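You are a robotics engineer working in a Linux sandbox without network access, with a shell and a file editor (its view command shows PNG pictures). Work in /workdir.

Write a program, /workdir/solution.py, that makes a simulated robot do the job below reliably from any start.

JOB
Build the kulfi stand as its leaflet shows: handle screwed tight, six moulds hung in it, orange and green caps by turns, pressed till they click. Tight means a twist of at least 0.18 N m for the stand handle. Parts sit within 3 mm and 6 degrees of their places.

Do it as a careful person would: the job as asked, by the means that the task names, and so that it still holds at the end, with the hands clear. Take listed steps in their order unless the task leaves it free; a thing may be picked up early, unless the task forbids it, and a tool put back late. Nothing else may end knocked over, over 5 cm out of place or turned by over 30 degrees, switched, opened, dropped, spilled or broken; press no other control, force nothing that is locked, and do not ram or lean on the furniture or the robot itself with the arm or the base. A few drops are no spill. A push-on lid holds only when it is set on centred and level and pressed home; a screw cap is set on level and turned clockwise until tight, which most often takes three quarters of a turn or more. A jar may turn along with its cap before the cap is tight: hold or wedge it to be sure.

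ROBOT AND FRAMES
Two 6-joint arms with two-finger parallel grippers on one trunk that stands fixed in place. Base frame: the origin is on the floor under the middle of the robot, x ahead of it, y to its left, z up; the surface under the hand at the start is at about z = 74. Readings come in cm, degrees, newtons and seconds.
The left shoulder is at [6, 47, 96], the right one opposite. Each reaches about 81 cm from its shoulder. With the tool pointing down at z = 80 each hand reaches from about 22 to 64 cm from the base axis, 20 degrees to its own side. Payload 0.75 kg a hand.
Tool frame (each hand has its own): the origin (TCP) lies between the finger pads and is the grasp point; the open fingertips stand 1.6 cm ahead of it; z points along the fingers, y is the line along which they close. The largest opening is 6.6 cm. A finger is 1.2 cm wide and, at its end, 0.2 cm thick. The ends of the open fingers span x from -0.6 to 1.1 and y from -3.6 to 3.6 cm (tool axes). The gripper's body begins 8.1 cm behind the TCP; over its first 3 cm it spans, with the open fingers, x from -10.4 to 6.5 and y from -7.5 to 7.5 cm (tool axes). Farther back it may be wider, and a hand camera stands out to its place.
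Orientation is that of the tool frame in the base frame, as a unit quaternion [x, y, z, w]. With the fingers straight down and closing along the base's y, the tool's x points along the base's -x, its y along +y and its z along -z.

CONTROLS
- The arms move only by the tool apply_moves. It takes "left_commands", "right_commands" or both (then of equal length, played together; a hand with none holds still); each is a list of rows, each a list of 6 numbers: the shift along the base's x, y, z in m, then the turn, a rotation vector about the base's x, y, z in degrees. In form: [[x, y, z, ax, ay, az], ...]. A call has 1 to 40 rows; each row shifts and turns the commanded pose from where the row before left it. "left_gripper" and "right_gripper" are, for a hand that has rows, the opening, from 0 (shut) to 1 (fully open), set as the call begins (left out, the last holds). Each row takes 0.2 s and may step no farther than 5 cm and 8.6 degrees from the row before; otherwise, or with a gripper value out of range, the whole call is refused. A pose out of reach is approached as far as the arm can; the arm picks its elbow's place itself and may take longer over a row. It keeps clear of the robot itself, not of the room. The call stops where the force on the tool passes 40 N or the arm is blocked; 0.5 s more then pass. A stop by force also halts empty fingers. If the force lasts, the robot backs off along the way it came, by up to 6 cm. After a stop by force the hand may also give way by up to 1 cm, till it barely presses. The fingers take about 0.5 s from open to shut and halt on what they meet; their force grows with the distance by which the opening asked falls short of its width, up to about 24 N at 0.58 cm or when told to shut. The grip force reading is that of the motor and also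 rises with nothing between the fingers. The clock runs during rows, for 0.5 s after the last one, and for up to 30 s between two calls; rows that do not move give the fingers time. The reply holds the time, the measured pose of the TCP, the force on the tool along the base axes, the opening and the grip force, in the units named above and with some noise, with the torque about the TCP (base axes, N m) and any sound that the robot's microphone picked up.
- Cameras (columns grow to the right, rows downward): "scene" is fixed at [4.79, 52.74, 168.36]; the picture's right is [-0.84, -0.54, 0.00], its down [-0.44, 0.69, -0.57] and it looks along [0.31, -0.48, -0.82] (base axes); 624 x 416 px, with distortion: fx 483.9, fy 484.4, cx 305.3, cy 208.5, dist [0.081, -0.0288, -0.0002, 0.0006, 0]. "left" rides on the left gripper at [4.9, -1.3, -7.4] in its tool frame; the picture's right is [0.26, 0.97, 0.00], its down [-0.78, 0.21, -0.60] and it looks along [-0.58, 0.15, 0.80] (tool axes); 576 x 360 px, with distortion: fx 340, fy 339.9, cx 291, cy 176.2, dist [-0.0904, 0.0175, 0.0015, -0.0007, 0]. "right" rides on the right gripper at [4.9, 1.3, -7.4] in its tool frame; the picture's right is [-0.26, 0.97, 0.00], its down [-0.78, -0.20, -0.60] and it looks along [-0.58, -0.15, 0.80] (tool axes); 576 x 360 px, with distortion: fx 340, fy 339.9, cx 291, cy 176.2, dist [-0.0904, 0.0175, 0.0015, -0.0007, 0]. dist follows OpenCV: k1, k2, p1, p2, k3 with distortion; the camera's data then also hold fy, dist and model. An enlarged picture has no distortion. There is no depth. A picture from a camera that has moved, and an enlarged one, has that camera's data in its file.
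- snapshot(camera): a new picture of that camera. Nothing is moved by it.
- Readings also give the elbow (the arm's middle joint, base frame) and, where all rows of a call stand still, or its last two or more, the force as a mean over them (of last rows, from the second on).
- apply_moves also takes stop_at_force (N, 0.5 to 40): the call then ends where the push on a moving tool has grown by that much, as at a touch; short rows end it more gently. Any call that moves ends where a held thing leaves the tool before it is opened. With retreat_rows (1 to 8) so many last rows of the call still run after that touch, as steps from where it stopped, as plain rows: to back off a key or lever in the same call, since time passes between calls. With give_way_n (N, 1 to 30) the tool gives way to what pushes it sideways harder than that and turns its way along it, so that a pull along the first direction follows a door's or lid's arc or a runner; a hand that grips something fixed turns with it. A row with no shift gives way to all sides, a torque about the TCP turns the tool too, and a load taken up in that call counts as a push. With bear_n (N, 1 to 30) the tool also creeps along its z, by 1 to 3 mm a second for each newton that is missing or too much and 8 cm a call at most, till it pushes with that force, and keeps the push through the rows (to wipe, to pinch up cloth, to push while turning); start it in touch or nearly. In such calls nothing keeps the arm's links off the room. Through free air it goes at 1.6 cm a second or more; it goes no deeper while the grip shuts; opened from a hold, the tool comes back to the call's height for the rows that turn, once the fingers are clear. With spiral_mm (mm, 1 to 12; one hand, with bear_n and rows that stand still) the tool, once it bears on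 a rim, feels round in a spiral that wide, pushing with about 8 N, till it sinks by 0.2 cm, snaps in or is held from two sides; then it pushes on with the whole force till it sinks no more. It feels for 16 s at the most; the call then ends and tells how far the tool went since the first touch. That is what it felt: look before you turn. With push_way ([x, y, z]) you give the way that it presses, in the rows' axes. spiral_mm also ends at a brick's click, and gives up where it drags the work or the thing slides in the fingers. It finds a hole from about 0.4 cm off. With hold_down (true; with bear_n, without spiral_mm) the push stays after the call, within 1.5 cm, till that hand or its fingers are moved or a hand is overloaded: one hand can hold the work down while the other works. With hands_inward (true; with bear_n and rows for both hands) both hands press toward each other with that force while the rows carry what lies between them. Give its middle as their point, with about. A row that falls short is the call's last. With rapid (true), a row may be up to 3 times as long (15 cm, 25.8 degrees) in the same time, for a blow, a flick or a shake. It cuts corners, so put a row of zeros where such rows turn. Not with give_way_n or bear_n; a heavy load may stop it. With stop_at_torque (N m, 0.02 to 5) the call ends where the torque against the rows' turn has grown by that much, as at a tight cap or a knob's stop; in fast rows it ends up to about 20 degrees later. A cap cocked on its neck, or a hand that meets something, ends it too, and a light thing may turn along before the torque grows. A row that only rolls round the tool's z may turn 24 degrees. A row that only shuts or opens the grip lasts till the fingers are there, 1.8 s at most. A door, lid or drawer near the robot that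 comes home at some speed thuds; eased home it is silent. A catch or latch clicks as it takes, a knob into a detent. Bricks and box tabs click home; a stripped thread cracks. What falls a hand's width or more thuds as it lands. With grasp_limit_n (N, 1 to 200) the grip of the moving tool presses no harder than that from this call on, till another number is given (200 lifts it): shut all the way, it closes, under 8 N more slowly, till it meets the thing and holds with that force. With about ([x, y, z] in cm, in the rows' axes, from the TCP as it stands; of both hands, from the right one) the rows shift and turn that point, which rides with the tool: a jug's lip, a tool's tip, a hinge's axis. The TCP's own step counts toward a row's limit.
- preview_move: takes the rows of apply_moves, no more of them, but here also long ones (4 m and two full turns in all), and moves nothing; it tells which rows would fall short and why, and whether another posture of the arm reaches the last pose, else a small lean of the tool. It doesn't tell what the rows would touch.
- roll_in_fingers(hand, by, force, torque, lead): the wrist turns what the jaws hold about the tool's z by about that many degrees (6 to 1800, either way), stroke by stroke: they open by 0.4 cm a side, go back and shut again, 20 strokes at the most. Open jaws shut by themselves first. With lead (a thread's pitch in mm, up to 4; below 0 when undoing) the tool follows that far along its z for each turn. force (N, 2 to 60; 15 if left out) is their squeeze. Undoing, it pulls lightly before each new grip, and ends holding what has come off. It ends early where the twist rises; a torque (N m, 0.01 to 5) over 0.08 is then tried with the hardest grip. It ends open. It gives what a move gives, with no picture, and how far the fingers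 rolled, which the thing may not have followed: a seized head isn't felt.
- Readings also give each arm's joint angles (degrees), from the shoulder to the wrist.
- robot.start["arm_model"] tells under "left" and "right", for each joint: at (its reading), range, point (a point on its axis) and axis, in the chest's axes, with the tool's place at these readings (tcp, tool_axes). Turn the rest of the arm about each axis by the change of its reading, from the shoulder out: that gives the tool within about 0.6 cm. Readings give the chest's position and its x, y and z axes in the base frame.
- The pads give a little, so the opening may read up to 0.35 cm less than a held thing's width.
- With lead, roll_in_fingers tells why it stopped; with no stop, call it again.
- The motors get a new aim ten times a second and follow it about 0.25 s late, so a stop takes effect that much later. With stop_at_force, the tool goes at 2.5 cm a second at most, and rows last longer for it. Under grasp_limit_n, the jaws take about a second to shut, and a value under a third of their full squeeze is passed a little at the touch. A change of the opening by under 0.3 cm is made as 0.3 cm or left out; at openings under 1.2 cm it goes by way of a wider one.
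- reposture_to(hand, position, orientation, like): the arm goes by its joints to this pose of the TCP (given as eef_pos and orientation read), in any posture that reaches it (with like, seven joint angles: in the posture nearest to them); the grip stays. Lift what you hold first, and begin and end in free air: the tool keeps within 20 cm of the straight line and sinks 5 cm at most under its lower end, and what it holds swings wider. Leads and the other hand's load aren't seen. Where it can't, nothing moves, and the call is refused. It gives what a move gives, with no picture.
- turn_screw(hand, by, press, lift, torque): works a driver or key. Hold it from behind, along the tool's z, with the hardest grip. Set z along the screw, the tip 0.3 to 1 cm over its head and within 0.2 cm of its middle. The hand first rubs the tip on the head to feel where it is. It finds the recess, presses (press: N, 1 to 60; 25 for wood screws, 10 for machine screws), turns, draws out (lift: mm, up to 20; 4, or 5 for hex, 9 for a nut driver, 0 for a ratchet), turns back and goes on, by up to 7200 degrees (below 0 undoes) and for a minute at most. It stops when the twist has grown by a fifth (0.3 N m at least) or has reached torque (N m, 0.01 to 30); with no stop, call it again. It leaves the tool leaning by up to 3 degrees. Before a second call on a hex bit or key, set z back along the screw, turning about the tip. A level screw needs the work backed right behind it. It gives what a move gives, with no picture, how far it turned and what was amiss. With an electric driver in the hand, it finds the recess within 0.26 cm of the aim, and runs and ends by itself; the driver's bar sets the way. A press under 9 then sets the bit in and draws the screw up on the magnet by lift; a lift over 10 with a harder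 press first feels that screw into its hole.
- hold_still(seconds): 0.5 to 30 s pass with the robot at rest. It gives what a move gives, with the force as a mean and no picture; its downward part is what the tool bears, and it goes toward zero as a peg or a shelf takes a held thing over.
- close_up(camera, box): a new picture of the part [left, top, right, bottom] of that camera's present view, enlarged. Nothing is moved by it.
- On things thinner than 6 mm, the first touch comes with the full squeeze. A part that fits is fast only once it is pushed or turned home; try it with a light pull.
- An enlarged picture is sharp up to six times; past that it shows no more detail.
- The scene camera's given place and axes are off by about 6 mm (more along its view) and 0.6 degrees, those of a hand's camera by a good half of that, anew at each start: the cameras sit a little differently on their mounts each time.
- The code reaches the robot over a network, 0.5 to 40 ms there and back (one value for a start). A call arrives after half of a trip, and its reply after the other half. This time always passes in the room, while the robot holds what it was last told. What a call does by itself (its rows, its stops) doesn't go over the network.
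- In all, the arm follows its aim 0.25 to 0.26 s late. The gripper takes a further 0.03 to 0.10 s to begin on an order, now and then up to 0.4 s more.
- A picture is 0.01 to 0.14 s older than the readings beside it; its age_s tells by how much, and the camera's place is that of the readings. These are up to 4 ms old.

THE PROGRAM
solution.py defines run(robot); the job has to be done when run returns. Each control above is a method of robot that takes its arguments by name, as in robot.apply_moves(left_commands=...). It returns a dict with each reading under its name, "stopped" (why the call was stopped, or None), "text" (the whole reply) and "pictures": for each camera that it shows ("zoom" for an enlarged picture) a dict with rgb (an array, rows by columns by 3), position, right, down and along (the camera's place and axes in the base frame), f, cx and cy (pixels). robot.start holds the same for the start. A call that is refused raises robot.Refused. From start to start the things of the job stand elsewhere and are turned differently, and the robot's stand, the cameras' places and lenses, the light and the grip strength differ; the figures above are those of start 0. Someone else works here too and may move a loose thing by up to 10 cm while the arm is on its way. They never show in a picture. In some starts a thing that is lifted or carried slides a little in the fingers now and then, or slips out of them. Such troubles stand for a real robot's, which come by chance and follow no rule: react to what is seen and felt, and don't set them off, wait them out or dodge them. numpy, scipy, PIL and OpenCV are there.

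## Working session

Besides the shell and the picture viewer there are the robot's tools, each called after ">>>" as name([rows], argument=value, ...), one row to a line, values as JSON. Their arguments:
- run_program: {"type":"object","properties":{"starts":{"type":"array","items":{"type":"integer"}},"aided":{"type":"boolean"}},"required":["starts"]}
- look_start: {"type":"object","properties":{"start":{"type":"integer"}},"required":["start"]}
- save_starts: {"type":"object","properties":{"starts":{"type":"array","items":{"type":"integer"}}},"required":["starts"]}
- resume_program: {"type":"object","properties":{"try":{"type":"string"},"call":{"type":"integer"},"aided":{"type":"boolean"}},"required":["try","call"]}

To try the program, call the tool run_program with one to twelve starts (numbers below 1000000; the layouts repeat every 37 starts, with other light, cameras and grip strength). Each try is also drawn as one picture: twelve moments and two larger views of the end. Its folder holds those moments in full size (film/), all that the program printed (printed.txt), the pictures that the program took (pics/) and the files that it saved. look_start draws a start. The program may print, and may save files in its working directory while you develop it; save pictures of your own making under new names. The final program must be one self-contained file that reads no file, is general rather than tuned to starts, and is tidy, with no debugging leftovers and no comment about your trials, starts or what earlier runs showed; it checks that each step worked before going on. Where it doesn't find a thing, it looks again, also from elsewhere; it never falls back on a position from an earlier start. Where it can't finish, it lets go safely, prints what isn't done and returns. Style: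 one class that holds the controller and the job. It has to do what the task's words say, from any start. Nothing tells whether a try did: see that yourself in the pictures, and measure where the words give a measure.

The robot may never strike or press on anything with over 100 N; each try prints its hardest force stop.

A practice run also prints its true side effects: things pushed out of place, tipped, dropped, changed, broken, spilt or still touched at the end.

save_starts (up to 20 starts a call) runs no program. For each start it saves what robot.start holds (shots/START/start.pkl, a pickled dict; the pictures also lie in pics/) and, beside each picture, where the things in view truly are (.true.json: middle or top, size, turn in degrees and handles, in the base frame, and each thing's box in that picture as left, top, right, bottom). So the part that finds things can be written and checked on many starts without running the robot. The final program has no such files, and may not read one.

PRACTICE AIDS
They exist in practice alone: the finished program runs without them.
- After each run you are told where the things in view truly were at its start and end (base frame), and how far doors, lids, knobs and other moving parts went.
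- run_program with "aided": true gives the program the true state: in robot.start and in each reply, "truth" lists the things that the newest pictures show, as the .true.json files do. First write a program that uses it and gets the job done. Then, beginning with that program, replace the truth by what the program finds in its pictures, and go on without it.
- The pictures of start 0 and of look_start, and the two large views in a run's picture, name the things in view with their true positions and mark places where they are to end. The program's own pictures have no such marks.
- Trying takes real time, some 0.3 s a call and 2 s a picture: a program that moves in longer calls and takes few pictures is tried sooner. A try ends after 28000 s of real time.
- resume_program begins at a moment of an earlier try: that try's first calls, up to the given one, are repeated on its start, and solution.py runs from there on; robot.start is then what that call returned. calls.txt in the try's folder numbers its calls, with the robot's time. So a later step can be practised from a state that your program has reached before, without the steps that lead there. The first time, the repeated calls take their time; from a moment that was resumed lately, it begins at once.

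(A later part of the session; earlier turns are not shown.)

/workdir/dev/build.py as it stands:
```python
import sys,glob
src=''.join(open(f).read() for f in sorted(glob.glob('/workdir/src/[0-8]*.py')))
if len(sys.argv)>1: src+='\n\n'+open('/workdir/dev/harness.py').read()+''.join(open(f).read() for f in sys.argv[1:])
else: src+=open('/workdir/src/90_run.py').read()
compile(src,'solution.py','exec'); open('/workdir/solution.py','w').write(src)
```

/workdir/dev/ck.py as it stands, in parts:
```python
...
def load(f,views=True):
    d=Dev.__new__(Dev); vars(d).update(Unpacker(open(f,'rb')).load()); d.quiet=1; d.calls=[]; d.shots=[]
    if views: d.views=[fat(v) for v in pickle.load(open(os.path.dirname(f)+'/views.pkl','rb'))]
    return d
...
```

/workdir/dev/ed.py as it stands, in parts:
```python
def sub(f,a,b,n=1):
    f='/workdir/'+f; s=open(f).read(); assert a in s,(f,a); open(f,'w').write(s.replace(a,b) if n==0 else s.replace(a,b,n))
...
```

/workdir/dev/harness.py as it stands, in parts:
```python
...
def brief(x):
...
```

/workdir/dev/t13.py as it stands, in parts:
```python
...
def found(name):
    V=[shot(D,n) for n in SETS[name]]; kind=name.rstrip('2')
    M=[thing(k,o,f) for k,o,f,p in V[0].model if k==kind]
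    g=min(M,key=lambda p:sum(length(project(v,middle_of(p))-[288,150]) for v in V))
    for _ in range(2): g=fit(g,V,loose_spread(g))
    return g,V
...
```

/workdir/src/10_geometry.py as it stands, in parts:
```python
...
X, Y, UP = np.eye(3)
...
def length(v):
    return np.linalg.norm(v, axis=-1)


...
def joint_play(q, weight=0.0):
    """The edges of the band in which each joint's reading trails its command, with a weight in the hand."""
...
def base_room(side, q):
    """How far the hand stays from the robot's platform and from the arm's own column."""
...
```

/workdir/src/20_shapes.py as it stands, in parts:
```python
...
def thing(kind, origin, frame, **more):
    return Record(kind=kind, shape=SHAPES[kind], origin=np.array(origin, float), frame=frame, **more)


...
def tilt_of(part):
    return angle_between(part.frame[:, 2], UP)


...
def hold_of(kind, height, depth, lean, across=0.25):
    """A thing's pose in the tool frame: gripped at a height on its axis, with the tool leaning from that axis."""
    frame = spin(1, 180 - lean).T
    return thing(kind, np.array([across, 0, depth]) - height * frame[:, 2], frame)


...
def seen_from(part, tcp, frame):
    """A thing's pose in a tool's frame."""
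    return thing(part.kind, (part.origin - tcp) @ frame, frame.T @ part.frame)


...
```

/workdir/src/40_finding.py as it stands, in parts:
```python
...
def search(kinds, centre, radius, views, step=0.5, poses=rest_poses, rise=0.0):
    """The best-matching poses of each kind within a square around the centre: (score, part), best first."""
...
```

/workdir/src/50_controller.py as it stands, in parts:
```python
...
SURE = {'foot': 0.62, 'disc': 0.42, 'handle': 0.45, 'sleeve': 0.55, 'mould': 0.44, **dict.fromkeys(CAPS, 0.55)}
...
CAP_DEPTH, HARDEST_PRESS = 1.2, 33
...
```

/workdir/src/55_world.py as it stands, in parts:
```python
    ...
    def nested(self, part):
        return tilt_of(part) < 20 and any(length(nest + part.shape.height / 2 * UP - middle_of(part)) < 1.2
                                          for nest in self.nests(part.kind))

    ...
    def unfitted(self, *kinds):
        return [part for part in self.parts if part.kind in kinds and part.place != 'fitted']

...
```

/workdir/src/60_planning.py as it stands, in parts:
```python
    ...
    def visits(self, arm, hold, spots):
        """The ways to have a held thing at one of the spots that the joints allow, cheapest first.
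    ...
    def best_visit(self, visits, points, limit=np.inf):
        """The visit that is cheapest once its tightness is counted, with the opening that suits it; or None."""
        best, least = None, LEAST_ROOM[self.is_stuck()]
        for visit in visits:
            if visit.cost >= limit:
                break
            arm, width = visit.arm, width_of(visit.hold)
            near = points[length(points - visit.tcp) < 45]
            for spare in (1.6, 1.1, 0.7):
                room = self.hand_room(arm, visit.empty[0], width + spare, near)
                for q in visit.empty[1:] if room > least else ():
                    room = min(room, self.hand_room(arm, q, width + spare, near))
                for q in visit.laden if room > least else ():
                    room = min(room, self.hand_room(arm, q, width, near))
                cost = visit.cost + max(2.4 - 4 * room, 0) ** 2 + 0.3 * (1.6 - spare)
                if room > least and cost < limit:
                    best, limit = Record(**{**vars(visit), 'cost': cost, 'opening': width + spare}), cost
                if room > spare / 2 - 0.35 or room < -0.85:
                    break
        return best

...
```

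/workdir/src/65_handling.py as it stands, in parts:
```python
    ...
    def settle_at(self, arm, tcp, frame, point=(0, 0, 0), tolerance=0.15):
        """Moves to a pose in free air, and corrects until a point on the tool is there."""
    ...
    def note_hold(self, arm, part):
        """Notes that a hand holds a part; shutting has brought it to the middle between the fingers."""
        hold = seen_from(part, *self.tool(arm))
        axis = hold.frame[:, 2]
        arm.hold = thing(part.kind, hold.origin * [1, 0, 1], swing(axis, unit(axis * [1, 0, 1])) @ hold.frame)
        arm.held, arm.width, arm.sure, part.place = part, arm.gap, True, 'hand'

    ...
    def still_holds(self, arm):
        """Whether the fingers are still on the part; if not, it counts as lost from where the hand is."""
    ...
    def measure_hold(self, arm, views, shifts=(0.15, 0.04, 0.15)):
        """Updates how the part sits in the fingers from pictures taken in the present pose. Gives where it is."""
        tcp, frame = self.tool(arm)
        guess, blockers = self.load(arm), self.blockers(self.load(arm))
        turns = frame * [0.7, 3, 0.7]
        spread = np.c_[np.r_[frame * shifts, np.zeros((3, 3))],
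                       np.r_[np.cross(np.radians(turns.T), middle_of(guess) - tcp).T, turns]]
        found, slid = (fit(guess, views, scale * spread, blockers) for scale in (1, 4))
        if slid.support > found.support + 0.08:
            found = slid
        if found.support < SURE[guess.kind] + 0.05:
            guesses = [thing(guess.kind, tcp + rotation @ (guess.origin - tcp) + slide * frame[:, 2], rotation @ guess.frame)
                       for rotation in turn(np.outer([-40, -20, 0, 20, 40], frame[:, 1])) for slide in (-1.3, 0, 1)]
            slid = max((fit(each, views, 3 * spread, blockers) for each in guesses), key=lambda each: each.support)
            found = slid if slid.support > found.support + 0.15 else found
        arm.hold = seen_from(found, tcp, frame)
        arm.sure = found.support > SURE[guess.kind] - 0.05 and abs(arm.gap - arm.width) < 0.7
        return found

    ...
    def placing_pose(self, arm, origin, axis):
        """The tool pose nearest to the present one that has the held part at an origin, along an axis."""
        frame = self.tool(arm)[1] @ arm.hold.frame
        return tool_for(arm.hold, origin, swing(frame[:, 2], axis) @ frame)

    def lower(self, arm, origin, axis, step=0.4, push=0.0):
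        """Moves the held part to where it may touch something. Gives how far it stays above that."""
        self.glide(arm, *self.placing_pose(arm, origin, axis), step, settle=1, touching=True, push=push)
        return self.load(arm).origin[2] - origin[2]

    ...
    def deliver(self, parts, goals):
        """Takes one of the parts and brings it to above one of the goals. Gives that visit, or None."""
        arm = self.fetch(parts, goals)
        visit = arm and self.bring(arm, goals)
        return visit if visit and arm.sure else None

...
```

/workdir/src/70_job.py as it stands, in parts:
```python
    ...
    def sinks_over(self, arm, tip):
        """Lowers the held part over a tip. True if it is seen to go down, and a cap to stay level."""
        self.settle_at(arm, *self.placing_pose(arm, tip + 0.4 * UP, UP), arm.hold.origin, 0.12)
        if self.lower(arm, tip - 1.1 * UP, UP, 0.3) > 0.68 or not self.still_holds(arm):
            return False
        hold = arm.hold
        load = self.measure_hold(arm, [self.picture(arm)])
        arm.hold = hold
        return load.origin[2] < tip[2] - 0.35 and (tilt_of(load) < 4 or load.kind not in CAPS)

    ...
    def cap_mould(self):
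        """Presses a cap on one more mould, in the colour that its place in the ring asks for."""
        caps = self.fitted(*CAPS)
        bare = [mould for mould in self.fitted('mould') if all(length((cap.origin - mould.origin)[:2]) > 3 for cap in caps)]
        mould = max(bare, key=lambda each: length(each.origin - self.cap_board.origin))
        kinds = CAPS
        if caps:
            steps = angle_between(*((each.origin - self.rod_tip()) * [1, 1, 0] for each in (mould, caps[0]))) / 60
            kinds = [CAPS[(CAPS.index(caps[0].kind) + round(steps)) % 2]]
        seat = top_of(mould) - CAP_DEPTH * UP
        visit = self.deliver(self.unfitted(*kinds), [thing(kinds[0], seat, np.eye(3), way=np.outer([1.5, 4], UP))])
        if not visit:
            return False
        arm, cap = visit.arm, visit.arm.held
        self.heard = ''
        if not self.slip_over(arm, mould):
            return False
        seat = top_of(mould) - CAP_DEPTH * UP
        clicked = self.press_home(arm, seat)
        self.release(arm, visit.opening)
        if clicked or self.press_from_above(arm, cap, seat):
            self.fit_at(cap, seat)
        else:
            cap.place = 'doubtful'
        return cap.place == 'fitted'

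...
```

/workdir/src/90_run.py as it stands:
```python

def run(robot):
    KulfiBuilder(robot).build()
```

```bash
cd /workdir && cat dev/harness.py dev/full.py; cat a; cat q; ls runs | tail -12; ls runs/034_start11 | head -40
```

```text
import pickle,time,traceback,os,glob,sys
np.set_printoptions(precision=2,suppress=True,linewidth=200)
def slim(v): return Record(**{k:(cv2.imencode('.png',x)[1] if k=='rgb' and x.ndim==3 else x) for k,x in vars(v).items() if k not in('lab','features','maps','free')})
def fat(v): v.rgb=cv2.imdecode(v.rgb,cv2.IMREAD_COLOR); return v
class Packer(pickle.Pickler):
    def persistent_id(s,o):
        for k,v in SHAPES.items():
            if o is v: return k
class Unpacker(pickle.Unpickler):
    def persistent_load(s,k): return SHAPES[k]
def brief(x):
    if isinstance(x,Record):
        if hasattr(x,'take'): return 'plan(%.2f %s -> %s)'%(x.cost,brief(x.take),brief(x.put))
        if hasattr(x,'laden'): return 'visit(%s lean%.0f tilt%.0f az%.0f c%.2f o%.1f)'%(x.arm.name,angle_between(x.hold.frame[:,2],-UP)*np.sign(x.hold.frame[0,2]),angle_between(x.frame[:,2],-UP),bearing(x.frame[:,0]),x.cost,x.opening)
        if hasattr(x,'side') and hasattr(x,'aim'): return x.name
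        if hasattr(x,'rgb'): return 'pic%d'%getattr(x,'n',0)
        if hasattr(x,'kind'): return '%s%s t%.1f'%(x.kind,middle_of(x),tilt_of(x))+''.join(' %s%.2f'%(k[0],getattr(x,k)) for k in('support','rating','doubt') if hasattr(x,k))
    if isinstance(x,(list,tuple)): return '['+', '.join(map(brief,x[:2]))+(' ..%d'%len(x) if len(x)>2 else '')+']'
    if isinstance(x,np.ndarray): return str(x) if x.size<=6 else '*'
    return '%.2f'%x if isinstance(x,float) else str(x)
class Dev(KulfiBuilder):
    failures=0; limit=2000; rates=[]
    def __init__(s,robot):
        s.calls=[]; s.shots=[]; s.t0=time.time(); s.n=0; s.now=robot.start['time_s']; s.depth=0; s.quiet=0; s.latest=[]
        super().__init__(robot)
    def call(s,control,**kw):
        r=super().call(control,**kw); s.n+=1; s.now=r.get('time_s',s.now)
        s.calls.append(dict(n=s.n,control=control,kw={k:v for k,v in kw.items() if 'commands' not in k},reply={k:v for k,v in r.items() if k not in('pictures','truth')},aims=[a.aim.copy() for a in s.arms],qs=[a.q.copy() for a in s.arms]))
        if r.get('truth') and r.get('pictures'): s.latest=r['truth']
        if control=='preview_move':
            if 'fall short' in r['text']: s.say('PREVIEW',r['text'][:200])
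            return r
        if 'out of reach' in r['text']: s.say('SHORT',[l for l in r['text'].split('\n') if 'out of reach' in l][0])
        if r.get('stopped'): s.say('STOPPED',control,r['stopped'])
        if control=='reposture_to' and s.n>10: s.say('resync',kw['hand'])
        if s.n>s.limit: raise RuntimeError('too many calls')
        ex=[l for l in r['text'].split('\n') if l.strip() and l.split(':')[0] not in r and control not in('snapshot','close_up') and 'allow' not in l and not l.startswith('Moved')]
        if ex: s.say('TEXT',control,ex)
        if r.get('heard'): s.say('HEARD',r['heard'])
        return r
    def say(s,*a): print('[%d %.0fs]'%(s.n,s.now)+' '*s.depth,*[brief(x) for x in a],flush=True)
    def tru(s,p):
        T=[t for t in s.latest if 'centre' in t and p.kind in t['name']]
        return min(T,key=lambda t:length(middle_of(p)-t['centre'])) if T else dict(centre=[np.nan]*3,tilt=np.nan,yaw=np.nan)
    def off(s,p): t=s.tru(p); return 'off%s tilt%s'%(middle_of(p)-t['centre'],t['tilt'])
    def picture(s,arm,zoom=None):
        v=super().picture(arm,zoom); v.n=s.n; v.truth=s.latest
        w=slim(v); w.model=[(p.kind,p.origin.copy(),p.frame.copy(),p.place) for p in s.parts]+[(a.held.kind,*[getattr(carried(a.hold,*s.tool(a)),k) for k in('origin','frame')],'held') for a in s.arms if a.held]
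        s.shots.append(w); return v
    def rate(s,guess,views,replaces=None):
        f=KulfiBuilder.rate(s,guess,views,replaces); T=[t for v in views for t in getattr(v,'truth',[]) if 'centre' in t and f.kind in t['name']]
        e=min([middle_of(f)-t['centre'] for t in T],key=length,default=np.full(3,99.))
        if f.rating>.3: s.rates.append((s.n,f.kind,tilt_of(f),f.support,f.rating,f.evidence,len(views),sys._getframe(1).f_code.co_name,e,None,f.doubt))
        if not s.quiet: s.say('rate',f,'n%d'%f.evidence,e)
        return f
    def checkpoint(s,name):
        state={k:v for k,v in vars(s).items() if k not in('robot','calls','shots','views','reply','t0','lenses')}
        state['lenses']={k:slim(v) for k,v in s.lenses.items()}
        if not os.path.exists('views.pkl'): pickle.dump([slim(v) for v in s.views],open('views.pkl','wb'))
        Packer(open('ck_%d_%s.pkl'%(s.n,name),'wb')).dump(state); s.say('CHECKPOINT',name)
    def restore(s):
        if s.now<5: return None
        best=[]
        for f in glob.glob('/workdir/runs/*/ck_*.pkl'):
            if os.path.dirname(f)==os.getcwd(): continue
            try: st=Unpacker(open(f,'rb')).load()
            except Exception: continue
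            best.append((abs(st['now']-s.now)+sum(abs(a.q-b.q).sum() for a,b in zip(st['arms'],s.arms))-1e-9*os.path.getmtime(f),f))
        f=min(best)[1]; vars(s).update(Unpacker(open(f,'rb')).load()); s.views=[fat(v) for v in pickle.load(open(os.path.dirname(f)+'/views.pkl','rb'))]
        for v in s.lenses.values(): fat(v)
        s.note(s.robot.start); s.depth=0; s.say('RESTORED',f); return f.split('_')[-1][:-4]
    def save(s):
        pickle.dump(dict(rates=s.rates,calls=s.calls,shots=s.shots,errors=[a.errors for a in s.arms],scenery=s.scenery,start={k:v for k,v in s.robot.start.items() if k!='pictures'}),open('log.pkl','wb'))
def traced(name,enter=False):
    def method(s,*a,**kw):
        if enter and not s.quiet: s.say('>',name,*a)
        s.depth+=enter; s.quiet+=name in QUIET
        try: r=getattr(KulfiBuilder,name)(s,*a,**kw)
        finally: s.depth-=enter; s.quiet-=name in QUIET
        if not s.quiet and not(name in FAILS and r): s.say(name,*([] if enter or name in BARE else a),'=',r,*([s.off(r)] if isinstance(r,Record) and hasattr(r,'support') else []))
        return r
    if hasattr(KulfiBuilder,name): setattr(Dev,name,method)
QUIET=('take_stock','candidates','plan_move','plan_clearing'); FAILS=('suits','travel','glide','settle_at','still_holds'); BARE=('plan_clearing','plan_move','measure_stand','sight','rate','measure_hold','plan_transfer','lift','bring','choose_site','plan_slide','candidates','search_for','look_at','confirm','slip_over','check_seat','grip','press_home','press_from_above','sinks_over','suits')
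for n in ('search_stand','measure_hold','plan_transfer','lift','bring','sight','confirm','look_at','release','measure_stand','slip_over','search_for','tighten','grip','check_seat','plan_slide','choose_site','press_home','press_from_above','sinks_over','inspect')+FAILS+QUIET: traced(n)
for n in ('take','fetch','set_down','put','make_room','put_aside','place_foot','thread','screw_handle','hang_mould','cap_mould'): traced(n,True)
def run(robot):
    d=Dev(robot)
    try: experiment(d)
    except Exception: print("\n".join(traceback.format_exc().split("\n")[-14:]))
    d.say('real %.0f s, cpu %.0f s'%(time.time()-d.t0,time.process_time())); d.save(); print('\n'*3000)
_fit=fit
def fit(*a,**kw):
    f=_fit(*a,**kw)
    if sys._getframe(1).f_code.co_name=='measure_stand' and f.kind!='mould': print('      stand fit s%.2f n%d views%d'%(f.support,f.evidence,len(a[1])))
    return f
def short(t): return '%s %s tilt%s z%s'%(t.get('name'),t['centre'],t['tilt'],t.get('foot_top_z'))
def verdict(d):
    T={}
    for v in d.shots[-4:]:
        for t in v.truth:
            if 'centre' in t: T[t['name'],tuple(np.round(np.array(t['centre'])/1.0)) if 'cap' in t['name'] or 'mould' in t['name'] else 0]=t
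    if not T: return 'unaided'
    T=list(T.values()); get=lambda k:[t for t in T if k in t['name']]
    if not get('foot'): return 'no foot'
    c=np.array(get('foot')[0]['centre']); z=get('foot')[0]['foot_top_z'][0]; out=[]
    for k,h,r in (('sleeve',1.2,0),('disc',7,0),('handle',9,0),('mould',1.8,6.2),(' cap',9.2,6.2)):
        ok=[t for t in get(k) if abs(length((t['centre']-c)[:2])-r)<.3 and abs(t['foot_top_z'][0]-z-h)<.15 and t['tilt']<4]
        out.append('%s%d'%(k.strip()[0],len(ok)))
    return ' '.join(out)+' '+''.join(t['name'][0] for t in sorted(ok,key=lambda t:bearing(t['centre']-c)))
class Full(Dev):
    def locate(s,p):
        ok=super().locate(p); s.lost=getattr(s,'lost',0)+(not ok)
        if s.lost>1: raise RuntimeError('lost for good: '+p.kind)
        return ok
    def steps_left(s):
        steps=super().steps_left()
        if s.n>s.last_ck+3 and not any(a.held for a in s.arms): s.last_ck=s.n; s.checkpoint(steps[0].words.split()[0 if 'rod' not in steps[0].words else 2] if steps else 'end'); s.save()
        return steps
    def lower(s,arm,*a,**kw):
        r=KulfiBuilder.lower(s,arm,*a,**kw); s.say('lower',a[0],kw.get('push',''),'=',r,'F',arm.force); return r
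    def take_stock(s):
        super().take_stock(); s.say('stock',' '.join('%s:%s'%(p.kind,p.place) for p in s.parts if p.place!='loose'))
def experiment(d):
    d.__class__=Full; d.last_ck=0
    if d.restore():
        d.say('assemble =',d.assemble()); [d.travel(a,HOME) for a in d.arms]
    else: d.build()
    d.say('VERDICT',verdict(d))
#!/bin/bash
# a RUN START...: anomalies
r=$1; shift
for s in "$@"; do echo "== $s"; grep -v '^$' /workdir/runs/${r}_start$s/printed.txt | grep 'STOPPED\|PREVIEW\|SHORT\|TEXT\|= False\|plan_move = None\|bring = None\|plan_slide = None\|VERDICT\|Error\|Not done\|stock [a-z]\|real \|make_room\|put_aside\|search_stand\|thud\|crack\|tighten' | grep -v 'take = False\|search_for = False\|force on the tool changed' | sed 's/  */ /g; s/\[ /[/g; s/ \]/]/g' | cut -c1-${W:-110} | awk '{k=$0; sub(/^\[[0-9]+ [0-9]+s\]/,"",k); if(c[k]++<2) print}' | head -${N:-14}; done
#!/bin/bash
# q RUN START a b [grep -v pattern]: printed lines between two calls
grep -v '^$' /workdir/runs/$1_start$2/printed.txt | awk -F'[][ ]' -v a=$3 -v b=$4 '{if($1=="")n=$2} (n>=a && n<=b)' | grep -v "${5:-look_at\|CHECKP\| confirm\| sight\|lift = True\|take = True\| fetch = [lr]\|release\|search_for}" | sed 's/  */ /g; s/\[ /[/g; s/ \]/]/g' | cut -c1-${W:-150}
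030_start3
031_start3
032_start3
033_start3
034_start10
034_start11
034_start12
034_start4
034_start6
034_start7
034_start8
034_start9
calls.txt
ck_104_stand.pkl
ck_132_sleeve.pkl
ck_1353_press.pkl
ck_1420_press.pkl
ck_1474_press.pkl
ck_1535_press.pkl
ck_1581_end.pkl
ck_1592_end.pkl
ck_196_disc.pkl
ck_308_disc.pkl
ck_378_handle.pkl
ck_431_screw.pkl
ck_516_hang.pkl
ck_552_hang.pkl
ck_582_hang.pkl
ck_618_hang.pkl
ck_653_hang.pkl
ck_690_hang.pkl
ck_724_press.pkl
ck_799_press.pkl
ck_852_press.pkl
ck_938_press.pkl
film.png
printed.txt
solution.py
views.pkl
```

```bash
cd /workdir && W=140 ./q 034 11 852 1060 'candidates\|look_at\|CHECKP\|stand fit\|lift = True' | head -90
```

```text
[852 991s] release right 5.90 = pic852
[852 991s] cap_mould = True
[852 991s] > cap_mould
[852 991s] > fetch [green cap[38.96 -17.17 75.54] t2.4, green cap[31.86 -32.87 75.52] t0.8] [green cap[36.73 7.51 83.96] t0.0]
[852 991s] plan_move = plan(5.11 visit(right lean10 tilt8 az-150 c1.25 o6.4) -> visit(right lean10 tilt10 az45 c3.75 o5.9))
[852 991s] > take green cap[38.96 -17.17 75.54] t2.4 visit(right lean10 tilt8 az-150 c1.25 o6.4)
[858 1028s] rate green cap[38.93 -17.19 75.67] t1.5 s0.99 r1.59 d0.06 n60 [-0.57 0.01 0.07]
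[861 1030s] rate green cap[38.95 -17.18 75.61] t2.7 s0.98 r1.69 d0.02 n161 [-0.55 0.02 0.01]
[866 1035s] grip = True
[868 1037s] take = True
[868 1037s] fetch = right
[869 1037s] measure_hold = green cap[38.93 -17.1 80.04] t2.3 s0.90 d0.03 off[-0.57 0. 0.04] tilt0
[874 1050s] measure_hold = green cap[36.82 7.37 88.15] t1.1 s0.87 d0.03 off[-0.68 0.07 0.05] tilt2
[874 1050s] bring = visit(right lean10 tilt10 az45 c3.87 o5.9)
[882 1066s] measure_hold = green cap[36.85 7.54 88.48] t1.2 s0.84 d0.04 off[-0.65 0.24 0.38] tilt2
[882 1066s] measure_stand = True
[882 1066s] sight = True
[892 1073s] lower [36.92 7.59 83.38] = 1.26 F [4.6 7.4 4.9]
[892 1073s] sinks_over = False
[895 1075s] measure_hold = green cap[36.81 7.53 88.63] t3.5 s0.86 d0.03 off[-0.59 0.13 0.13] tilt4
[898 1077s] resync right
[898 1077s] glide right [36.66 7.34 86.67] * = False
[898 1077s] settle_at right [36.66 7.34 86.67] * [0.18 0.07 1.81] 0.12 = False
[900 1079s] lower [36.92 7.59 83.38] = 0.62 F [1.4 3.6 10.5]
[901 1079s] measure_hold = green cap[36.97 7.51 84.6] t2.6 s0.61 d0.03 off[-0.43 0.21 -0.2] tilt15
[901 1079s] sinks_over = True
[901 1079s] slip_over = True
[903 1081s] lower [36.89 7.5 82.98] 0.00 = 1.01 F [3.2 3.9 11.8]
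[905 1082s] lower [36.89 7.5 82.98] 2.50 = 0.72 F [-1.6 -2.4 5.2]
[907 1084s] lower [36.89 7.5 82.98] 5.00 = 0.75 F [-1.1 -2.8 5.7]
[909 1085s] lower [36.89 7.5 82.98] 7.50 = 0.71 F [-0.9 -1.3 16.5]
[911 1086s] lower [36.89 7.5 82.98] 10.00 = 0.70 F [-2.3 -2.8 16.8]
[913 1087s] lower [36.89 7.5 82.98] 12.50 = 0.70 F [-1.9 -3. 18.8]
[915 1088s] lower [36.89 7.5 82.98] 15.00 = 0.68 F [-1.6 -2.1 27.6]
[917 1090s] lower [36.89 7.5 82.98] 17.50 = 0.67 F [-2.5 -3.9 24.9]
[919 1091s] lower [36.89 7.5 82.98] 20.00 = 0.64 F [1.7 4.6 27.7]
[921 1092s] lower [36.89 7.5 82.98] 22.50 = -0.90 F [-1.5 -0.8 22.2]
[923 1094s] lower [36.89 7.5 83.38] = 0.65 F [-0.4 1. -1.9]
[923 1094s] press_home = False
[929 1098s] release right 5.90 = pic929
[930 1098s] rate green cap[36.75 7.41 84.84] t13.0 s0.89 r1.39 d0.06 n49 [-0.55 0.21 0.24]
[930 1098s] press_from_above = False
[930 1098s] cap_mould = False
[938 1114s] measure_stand = True
[938 1114s] > cap_mould
[938 1114s] > fetch [green cap[36.75 7.41 84.84] t13.0, green cap[31.86 -32.87 75.52] t0.8] [green cap[36.91 7.87 84.4] t0.0]
[944 1122s] rate green cap[36.57 7.51 85.09] t22.0 s0.86 r0.00 d0.03 n248 [-0.73 0.31 0.49]
[944 1122s] rate green cap[36.57 7.51 85.09] t22.0 s0.86 r0.00 d0.03 n248 [-0.73 0.31 0.49]
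[944 1122s] confirm = None
[950 1132s] resync left
[963 1151s] rate green cap[36.89 7.37 84.29] t10.1 s0.32 r0.57 d0.04 n216 [-0.41 0.17 -0.31]
[963 1151s] rate green cap[36.89 7.37 84.29] t10.1 s0.32 r0.57 d0.04 n216 [-0.41 0.17 -0.31]
[963 1151s] confirm = None
[969 1167s] rate green cap[36.56 7.49 85.1] t21.8 s0.86 r0.00 d0.03 n234 [-0.74 0.29 0.5]
[969 1167s] rate green cap[36.56 7.49 85.1] t21.8 s0.86 r0.00 d0.03 n234 [-0.74 0.29 0.5]
[969 1167s] confirm = None
[969 1167s] search_for = None
[981 1182s] search_for = None
[999 1231s] rate green cap[41.21 5.07 83.4] t15.0 s0.11 r0.08 d0.08 n207 [3.91 -2.13 -1.2]
[999 1231s] rate green cap[41.21 5.07 83.4] t15.0 s0.11 r0.08 d0.08 n207 [3.91 -2.13 -1.2]
[999 1231s] confirm = None
[1005 1238s] rate green cap[41.71 4.81 82.13] t7.8 s0.08 r0.05 d0.22 n178 [4.41 -2.39 -2.47]
[1005 1238s] rate green cap[41.71 4.81 82.13] t7.8 s0.08 r0.05 d0.22 n178 [4.41 -2.39 -2.47]
[1005 1238s] confirm = None
[1005 1238s] search_for = None
[1026 1275s] rate green cap[36.6 7.53 85.1] t22.1 s0.87 r0.00 d0.03 n254 [-0.7 0.33 0.5]
[1026 1275s] rate green cap[36.6 7.53 85.1] t22.1 s0.87 r0.00 d0.03 n254 [-0.7 0.33 0.5]
[1026 1275s] confirm = None
[1032 1291s] rate green cap[36.58 7.5 85.1] t22.1 s0.85 r0.00 d0.03 n225 [-0.72 0.3 0.5]
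[1032 1291s] rate green cap[36.58 7.5 85.1] t22.1 s0.85 r0.00 d0.03 n225 [-0.72 0.3 0.5]
[1032 1291s] confirm = None
[1032 1291s] search_for = None
[1044 1308s] resync left
[1045 1308s] search_for = None
```

```bash
cd /workdir && cat > dev/t27.py <<'E'
import re,glob,sys
rows=[];sup=[]
for f in sorted(sum((glob.glob('/workdir/runs/%s_*/printed.txt'%r) for r in sys.argv[1:]),[])):
    cur=None;last=None;lowers=[]
    for l in open(f):
        if '> cap_mould' in l: cur=dict(f=f.split('/')[-2],pecks=0,c=None,first=None)
        if cur is None: continue
        m=re.search(r'bring = visit\((\w+) lean(\S+) tilt(\S+) az(\S+) c(\S+)',l)
        if m: cur.update(arm=m[1],lean=m[2],c=float(m[5]))
        m=re.search(r'measure_hold = .* t(\S+) s(\S+) d.* tilt(\S+)',l)
        if m: prev,last=last,(float(m[1]),float(m[2]),m[3])
        m=re.search(r'lower \[(.*?)\].* = (\S+) F',l)
        if m:
            low=float(m[2]); cur['at']=m[1]
            if cur.get('want'): sup[-1].append(low); cur['want']=0
        if 'sinks_over' in l:
            cur['pecks']+=1
            if 'True' in l: sup.append([cur['f'],prev[1],last,low]); cur['want']=1
        if 'press_home' in l and sup: sup[-1].append('True' in l)
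        if 'cap_mould =' in l:
            if cur['pecks']: rows.append((cur['c'],cur['arm'][0],cur['lean'],cur['pecks'],'True' in l))
            cur=None
rows.sort()
print(' '.join('%.1f%s:%d%s'%(r[0],r[1],r[3],'' if r[4] else '!') for r in rows))
sup.sort(key=lambda s:s[2][1]-s[1])
for s in sup[:12]: print(s)
print(sorted(s[3] for s in sup)[-8:],sorted(s[4] for s in sup if len(s)>4)[-8:])
E
python3 dev/t27.py 034
```

```text
0.2r:2! 0.3r:2! 0.3r:1 0.3r:1 0.3r:1 0.3r:1 0.4l:1 0.4r:1 0.5r:1 0.5r:1 0.5r:1 0.5r:2 0.5r:1 0.5r:1 0.5r:5! 0.5r:1 0.6r:1 0.6r:1 0.6r:1 0.6r:5! 0.7r:2 0.7r:1 0.7r:2 0.7r:2! 0.7r:1 0.8r:1 0.8r:1 0.8r:2 0.8r:1 0.9r:1 0.9r:1 0.9r:2 0.9l:1 1.0r:1 1.1r:1 1.1r:1 1.1r:2 1.1r:1 1.2r:1 1.2r:6 1.2r:1 1.3r:2 1.4r:1 1.4r:2! 1.6r:2 1.6r:1 1.6r:1 1.8r:1 1.9r:1! 2.4r:1 2.5r:1 2.9r:1 3.0r:10! 3.1r:1 3.4r:2 3.9r:1 3.9r:2!
['034_start11', 0.86, (2.6, 0.61, '15'), 0.62, 1.01, False]
['034_start9', 0.9, (0.4, 0.84, '1'), 0.01, 0.39, True]
['034_start9', 0.85, (1.6, 0.79, '1'), 0.12, 0.49, True]
['034_start11', 0.93, (1.5, 0.92, '1'), 0.16, 0.52, True]
['034_start6', 0.99, (0.2, 0.98, '0'), 0.17, 0.56, True]
['034_start11', 0.88, (0.3, 0.88, '1'), 0.18, 0.52, True]
['034_start4', 0.79, (0.3, 0.79, '0'), 0.11, 0.47, True]
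['034_start4', 0.88, (2.5, 0.88, '3'), 0.24, 0.49, True]
['034_start7', 0.97, (0.5, 0.97, '1'), 0.09, 0.46, True]
['034_start8', 0.89, (1.8, 0.89, '1'), 0.06, 0.39, True]
['034_start8', 0.89, (0.9, 0.89, '1'), 0.1, 0.45, True]
['034_start8', 0.81, (0.1, 0.82, '0'), 0.18, 0.42, True]
[0.2, 0.2, 0.24, 0.25, 0.37, 0.42, 0.47, 0.62] [0.53, 0.55, 0.56, 0.56, 0.57, 0.58, 0.8, 1.01]
```

```bash
cd /workdir && grep -n 'cap_mould = False' runs/034_*/printed.txt | sed 's/runs.034_//; s/.printed.txt//' | tr '\n' ' '; echo; for s in 4 6 7 8 9 10 12; do grep -B9 'slip_over = False' runs/034_start$s/printed.txt | grep -v 'look_at\|stand fit' | sed 's/  */ /g; s/\[ /[/g; s/ \]/]/g' | cut -c1-120 ; done | head -70
```

```text
start11:480:[930 1098s] cap_mould = False start11:710:[1329 1713s] cap_mould = False start12:367:[798 976s] cap_mould = False start4:514:[1028 1282s] cap_mould = False start7:345:[731 837s] cap_mould = False start7:482:[954 1096s] cap_mould = False start8:372:[756 942s] cap_mould = False start8:537:[1030 1257s] cap_mould = False start8:561:[1064 1300s] cap_mould = False start9:473:[976 1080s] cap_mould = False start9:485:[985 1104s] cap_mould = False start9:527:[1037 1178s] cap_mould = False 
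[1010 1270s] sinks_over = False
[1013 1271s] measure_hold = green cap[36.14 -8.81 88.45] t2.6 s0.76 d0.03 off[0.24 0.29 0.15] tilt1
[1017 1275s] lower [36.26 -8.76 83.41] = 1.13 F [-2.4 -3.4 21.4]
[1017 1275s] sinks_over = False
[1020 1276s] measure_hold = green cap[36.33 -8.8 88.43] t1.0 s0.77 d0.03 off[0.23 0.3 0.13] tilt0
[1024 1280s] lower [35.96 -8.58 83.41] = 0.62 F [-2. -3.9 11.9]
[1025 1280s] measure_hold = green cap[36. -8.55 84.92] t9.8 s0.84 d0.03 off[0.3 0.25 0.22] tilt10
[1025 1280s] sinks_over = False
[1028 1282s] measure_hold = green cap[36.04 -8.46 88.4] t9.1 s0.89 d0.03 off[0.24 0.34 0.2] tilt10
[1028 1282s] slip_over = False
[723 831s] measure_hold = orange cap[29.58 9.78 88.06] t0.3 s0.87 d0.03 off[0.18 -0.62 0.06] tilt0
[723 831s] measure_stand = True
[723 831s] sight = True
[727 835s] lower [29.63 9.64 83.55] = 0.30 F [2.1 4.5 11.9]
[728 835s] measure_hold = orange cap[29.74 9.84 84.84] t18.7 s0.95 d0.03 off[0.24 -0.66 0.24] tilt19
[728 835s] sinks_over = False
[731 837s] measure_hold = orange cap[29.86 10.02 89.57] t18.0 s0.94 d0.03 off[0.26 -0.68 0.27] tilt18
[731 837s] slip_over = False
--
[938 1085s] measure_stand = True
[938 1085s] sight = True
[944 1090s] lower [28.39 -2.65 83.5] = 0.79 F [-0.6 -0.1 14.3]
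[944 1090s] sinks_over = False
[947 1092s] measure_hold = green cap[28.43 -2.55 88.52] t10.3 s0.95 d0.03 off[0.03 -0.65 0.22] tilt11
[951 1095s] lower [28.39 -2.65 83.5] = 1.05 F [-0.9 -2.7 14.7]
[951 1095s] sinks_over = False
[954 1096s] measure_hold = green cap[28.57 -2.67 88.4] t3.8 s0.92 d0.03 off[0.07 -0.67 0.2] tilt4
[954 1096s] slip_over = False
[735 930s] measure_stand = True
[735 930s] sight = True
[743 935s] lower [29.9 4.52 83.55] = 0.12 F [0.9 3.3 6.7]
[744 935s] measure_hold = green cap[29.91 4.62 84.49] t5.1 s0.93 d0.03 off[-0.09 0.32 0.29] tilt5
[744 935s] sinks_over = False
[747 937s] measure_hold = green cap[29.84 4.53 88.58] t5.1 s0.93 d0.03 off[-0.06 0.33 0.28] tilt5
[753 941s] lower [29.9 4.52 83.55] = 0.68 F [-0.1 1.5 8.3]
[753 941s] sinks_over = False
[756 942s] measure_hold = green cap[29.91 4.39 88.6] t8.8 s0.91 d0.03 off[-0.09 0.29 0.2] tilt9
[756 942s] slip_over = False
--
[1011 1245s] lower [30.79 -6.06 83.43] = 1.21 F [-0.5 -4. 15.3]
[1011 1245s] sinks_over = False
[1014 1246s] measure_hold = green cap[30.97 -6.06 88.31] t3.0 s0.95 d0.03 off[0.07 0.34 0.31] tilt4
[1020 1250s] lower [30.99 -6.06 83.43] = 1.25 F [-4.2 -6.6 18.6]
[1020 1250s] sinks_over = False
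[1023 1252s] measure_hold = green cap[30.96 -6.12 88.37] t1.6 s0.97 d0.03 off[0.06 0.28 0.27] tilt1
[1027 1255s] lower [30.69 -5.89 83.43] = 1.03 F [-0.9 -4. 14.6]
[1027 1255s] sinks_over = False
[1030 1257s] measure_hold = green cap[30.76 -5.91 88.34] t6.4 s0.96 d0.03 off[0.06 0.29 0.34] tilt10
[1030 1257s] slip_over = False
--
[1050 1290s] measure_stand = True
[1050 1290s] sight = True
[1054 1293s] lower [30.73 -6.06 83.45] = 0.88 F [-4.6 -7.6 14.5]
[1054 1293s] sinks_over = False
[1057 1295s] measure_hold = green cap[30.75 -6.12 88.38] t6.8 s0.97 d0.03 off[0.05 0.28 0.28] tilt9
[1061 1298s] lower [30.73 -6.06 83.45] = 1.04 F [-5.2 -8.5 15.3]
[1061 1298s] sinks_over = False
[1064 1300s] measure_hold = green cap[30.93 -6.14 88.42] t5.0 s0.99 d0.03 off[0.03 0.26 0.32] tilt5
[1064 1300s] slip_over = False
[784 965s] measure_stand = True
[784 965s] sight = True
[788 969s] lower [42.69 -2.98 83.57] = 1.08 F [2.8 2.7 17.2]
[788 969s] sinks_over = False
[791 971s] measure_hold = green cap[42.79 -2.97 88.63] t3.7 s0.95 d0.03 off[0.19 0.23 0.23] tilt4
[795 974s] lower [42.69 -2.98 83.57] = 0.69 F [0.8 2.4 11.6]
[795 974s] sinks_over = False
[798 976s] measure_hold = green cap[42.75 -3. 88.47] t9.2 s0.95 d0.03 off[0.25 0.2 0.27] tilt9
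[798 976s] slip_over = False
```

```bash
cd /workdir && cat dev/ed.py && cat > tmp/e.py <<'E'
import sys; sys.path.insert(0,'dev')
from ed import *
sub('55_world.py',"return tilt_of(part) < 20 and any(","return tilt_of(part) < 35 and any(")
sub('65_handling.py',"if found.support < SURE[guess.kind] + 0.05:","if found.support < max(SURE[guess.kind] + 0.05, arm.support - 0.15):")
sub('65_handling.py',"        arm.hold = seen_from(found, tcp, frame)\n        arm.sure","        arm.hold, arm.support = seen_from(found, tcp, frame), found.support\n        arm.sure")
sub('65_handling.py',"arm.held, arm.width, arm.sure, part.place = part, arm.gap, True, 'hand'","arm.held, arm.width, arm.support, arm.sure, part.place = part, arm.gap, 0.0, True, 'hand'")
sub('70_job.py',"""        self.settle_at(arm, *self.placing_pose(arm, tip + 0.4 * UP, UP), arm.hold.origin, 0.12)
        if self.lower(arm, tip - 1.1 * UP, UP, 0.3) > 0.68 or not self.still_holds(arm):
            return False
""","""        if (not self.settle_at(arm, *self.placing_pose(arm, tip + 0.4 * UP, UP), arm.hold.origin, 0.12)
                or self.lower(arm, tip - 1.1 * UP, UP, 0.3) > 0.68 or not self.still_holds(arm)):
            return False
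""")
sub('70_job.py',"""        visit = self.deliver(self.unfitted(*kinds), [thing(kinds[0], seat, np.eye(3), way=np.outer([1.5, 4], UP))])
""","""        goal = thing(kinds[0], seat, np.eye(3), way=np.outer([1.5, 4], UP), push=HARDEST_PRESS, misses=self.failures)
        visit = self.deliver(self.unfitted(*kinds), [goal])
""")
sub('60_planning.py',"""            near = points[length(points - visit.tcp) < 45]
""","""            if base_room(arm.side, visit.empty[0] - joint_play(visit.empty[0], -getattr(visit.spot, 'push', 0))[0]) < 0:
                continue
            near = points[length(points - visit.tcp) < 45]
""")
E
python3 tmp/e.py; W=200 ./q 034 11 750 775 | head -20
```

```text
def sub(f,a,b,n=1):
    f='/workdir/'+f; s=open(f).read(); assert a in s,(f,a); open(f,'w').write(s.replace(a,b) if n==0 else s.replace(a,b,n))
def method(f,name,new):
    """replace a method (or module function) by name"""
    import re
    f='/workdir/'+f; s=open(f).read()
    m=re.search(r'^( *)def %s\(.*?(?=^\n*(?:\1(?:def |@|# -----)|[^ \n])|\Z)'%name,s,re.S|re.M); assert m,name
    end=m.end(); body=s[m.start():end].rstrip('\n')+'\n'
    open(f,'w').write(s[:m.start()]+new.strip('\n')+'\n'*bool(new.strip())+s[m.start()+len(body)+(0 if new.strip() else 1):])
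[755 896s] measure_hold = orange cap[30.85 9.09 88.75] t1.7 s0.91 d0.04 off[-0.65 0.19 0.45] tilt1
[755 896s] measure_stand = True
[759 900s] lower [30.72 8.55 83.42] = 0.01 F [0.7 1.5 2.]
[760 900s] measure_hold = orange cap[30.65 8.47 84.23] t0.8 s0.96 d0.03 off[-0.75 -0.13 0.03] tilt1
[760 900s] sinks_over = True
[760 900s] slip_over = True
[762 901s] lower [30.69 8.48 83.02] 0.00 = 0.38 F [-2. -6.7 3.8]
[764 902s] lower [30.69 8.48 83.02] 2.50 = 0.36 F [-0.9 -1.4 6.2]
[766 903s] lower [30.69 8.48 83.02] 5.00 = 0.35 F [0. -0.5 11.2]
[767 903s] PREVIEW right hand would fall short: row 1 (row 1: the arm would meet the robot's body; short by 0.4 cm and 0.0 degrees; no clear posture reaches the last pose from here; it does with the t
[767 903s] glide right [30. 8.32 84.57] * 0.40 = False
[767 903s] lower [30.69 8.48 83.02] 7.50 = 0.35 F [0. -0.5 11.2]
[768 903s] PREVIEW right hand would fall short: row 1 (row 1: the arm would meet the robot's body; short by 1.1 cm and 1.0 degrees; no clear posture reaches the last pose from here; it does with the t
[768 903s] glide right [30. 8.32 84.57] * 0.40 = False
[768 903s] lower [30.69 8.48 83.02] 10.00 = 0.35 F [0. -0.5 11.2]
[769 903s] PREVIEW right hand would fall short: row 1 (row 1: the arm would meet the robot's body; short by 1.5 cm and 2.0 degrees; no clear posture reaches the last pose from here; it does with the t
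[769 903s] glide right [30. 8.32 84.57] * 0.40 = False
[769 903s] lower [30.69 8.48 83.02] 12.50 = 0.35 F [0. -0.5 11.2]
[770 903s] PREVIEW right hand would fall short: row 1 (row 1: the arm would meet the robot's body; short by 1.7 cm and 2.0 degrees; no clear posture reaches the last pose from here; it does with the t
[770 903s] glide right [30. 8.32 84.57] * 0.40 = FalseTraceback (most recent call last):
  File "/workdir/tmp/e.py", line 3, in <module>
    sub('55_world.py',"return tilt_of(part) < 20 and any(","return tilt_of(part) < 35 and any(")
    ~~~^^^^^^^^^^^^^^^^^^^^^^^^^^^^^^^^^^^^^^^^^^^^^^^^^^^^^^^^^^^^^^^^^^^^^^^^^^^^^^^^^^^^^^^^^
  File "/workdir/dev/ed.py", line 2, in sub
    f='/workdir/'+f; s=open(f).read(); assert a in s,(f,a); open(f,'w').write(s.replace(a,b) if n==0 else s.replace(a,b,n))
                       ~~~~^^^
FileNotFoundError: [Errno 2] No such file or directory: '/workdir/55_world.py'
```

```bash
cd /workdir && sed -i "s/sub('\([0-9]\)/sub('src\/\1/" tmp/e.py && python3 tmp/e.py && W=200 ./q 034 11 724 756 | grep 'bring\|plan_move'; cat dev/ck.py; sed -n '764,766p' runs/034_start11/calls.txt | cut -c1-400; cat dev/t25.py
```

```text
[724 837s] plan_move = plan(1.69 visit(right lean40 tilt27 az103 c0.37 o6.4) -> visit(right lean40 tilt40 az15 c0.85 o6.4))
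[746 879s] bring = visit(right lean40 tilt40 az15 c0.55 o6.4)
import sys,glob,pickle,time,os; sys.path.insert(0,'/workdir')
import solution as S; from solution import *
def load(f,views=True):
    d=Dev.__new__(Dev); vars(d).update(Unpacker(open(f,'rb')).load()); d.quiet=1; d.calls=[]; d.shots=[]
    if views: d.views=[fat(v) for v in pickle.load(open(os.path.dirname(f)+'/views.pkl','rb'))]
    return d
def first(run): return min(glob.glob('/workdir/runs/%s/ck_*.pkl'%run),key=lambda f:int(f.split('ck_')[1].split('_')[0]))
764 902.0 s apply_moves
765 902.0 s preview_move
766 903.0 s apply_moves
from ck import *
d=load('/workdir/runs/028_start3/ck_727_press.pkl',False); d.failures=2
cap=d.unfitted(*CAPS)[1]; mould=d.fitted('mould')[0]
goal=[thing(cap.kind,top_of(mould)-1.2*UP,np.eye(3),way=np.outer([1.5,4],UP))]
for cap in d.unfitted(*CAPS):
    d.move_to(cap,flipped(cap)); t=time.time()
    p=d.plan_move([cap],goal); print(brief(cap),brief(p),p and brief(p.put.spot),round(time.time()-t)); d.move_to(cap,flipped(cap))
```

```bash
cd /workdir && python3 dev/build.py dev/full.py && cat > dev/t28.py <<'E'
from ck import *
d=load('/workdir/runs/034_start11/ck_724_press.pkl',False)
goal=thing('orange cap',[30.69,8.48,83.32],np.eye(3),way=np.outer([1.5,4],UP))
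hold=hold_of('orange cap',.95,.9,40)
for h in (hold,hold_of('orange cap',.95,.9,-40)):
  for v in d.visits(d.right,h,[goal])[:4]:
    v.opening=6.4
    print(brief(v),v.tcp,d.right.errors[:9],[round(base_room(1,v.empty[0]-joint_play(v.empty[0],-p)[0]),1) for p in (0,5,7.5,10,20,30)],base_room(1,v.empty[0]))
E
cd dev && python3 t28.py
```

```text
visit(right lean-40 tilt40 az-90 c0.46 o6.4) [30.69  8.09 85.12] [ 0.78 -0.16  0.05 -1.41  1.32 -0.61  0.09 -0.11 -0.11] [np.float64(6.6), np.float64(5.7), np.float64(5.1), np.float64(4.5), np.float64(3.9), np.float64(3.5)] 6.334268357212551
visit(right lean-40 tilt40 az-75 c0.46 o6.4) [30.79  8.11 85.12] [ 0.78 -0.16  0.05 -1.41  1.32 -0.61  0.09 -0.11 -0.11] [np.float64(6.8), np.float64(6.5), np.float64(6.4), np.float64(6.3), np.float64(5.4), np.float64(5.0)] 6.806178512113078
visit(right lean-40 tilt40 az-60 c0.47 o6.4) [30.88  8.14 85.12] [ 0.78 -0.16  0.05 -1.41  1.32 -0.61  0.09 -0.11 -0.11] [np.float64(8.5), np.float64(8.3), np.float64(8.0), np.float64(7.5), np.float64(7.0), np.float64(6.7)] 8.641347801458277
visit(right lean-40 tilt40 az-150 c0.47 o6.4) [30.35  8.29 85.12] [ 0.78 -0.16  0.05 -1.41  1.32 -0.61  0.09 -0.11 -0.11] [np.float64(3.7), np.float64(2.6), np.float64(2.0), np.float64(1.4), np.float64(0.7), np.float64(-0.8)] 3.2384077884342446
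visit(right lean40 tilt40 az120 c0.47 o6.4) [31.08  7.81 84.8 ] [ 0.78 -0.16  0.05 -1.41  1.32 -0.61  0.09 -0.11 -0.11] [np.float64(8.7), np.float64(8.3), np.float64(7.7), np.float64(7.5), np.float64(7.2), np.float64(6.8)] 8.829076529975382
visit(right lean40 tilt40 az105 c0.48 o6.4) [30.89  7.74 84.8 ] [ 0.78 -0.16  0.05 -1.41  1.32 -0.61  0.09 -0.11 -0.11] [np.float64(6.8), np.float64(6.6), np.float64(6.5), np.float64(6.4), np.float64(5.5), np.float64(5.1)] 6.905774349985808
visit(right lean40 tilt40 az-0 c0.48 o6.4) [29.92  8.48 84.8 ] [ 0.78 -0.16  0.05 -1.41  1.32 -0.61  0.09 -0.11 -0.11] [np.float64(1.1), np.float64(-0.1), np.float64(-0.6), np.float64(-1.3), np.float64(-2.8), np.float64(-5.1)] 0.5567725967252528
visit(right lean40 tilt40 az15 c0.48 o6.4) [29.95  8.28 84.8 ] [ 0.78 -0.16  0.05 -1.41  1.32 -0.61  0.09 -0.11 -0.11] [np.float64(1.0), np.float64(-0.1), np.float64(-0.6), np.float64(-1.2), np.float64(-3.2), np.float64(-4.6)] 0.5437989042324034
```

```bash
cd /workdir
df -h . | tail -1; du -sh runs
```

```text
/dev/vda        252G  2.6G   79G   4% /
1.2G	runs
```

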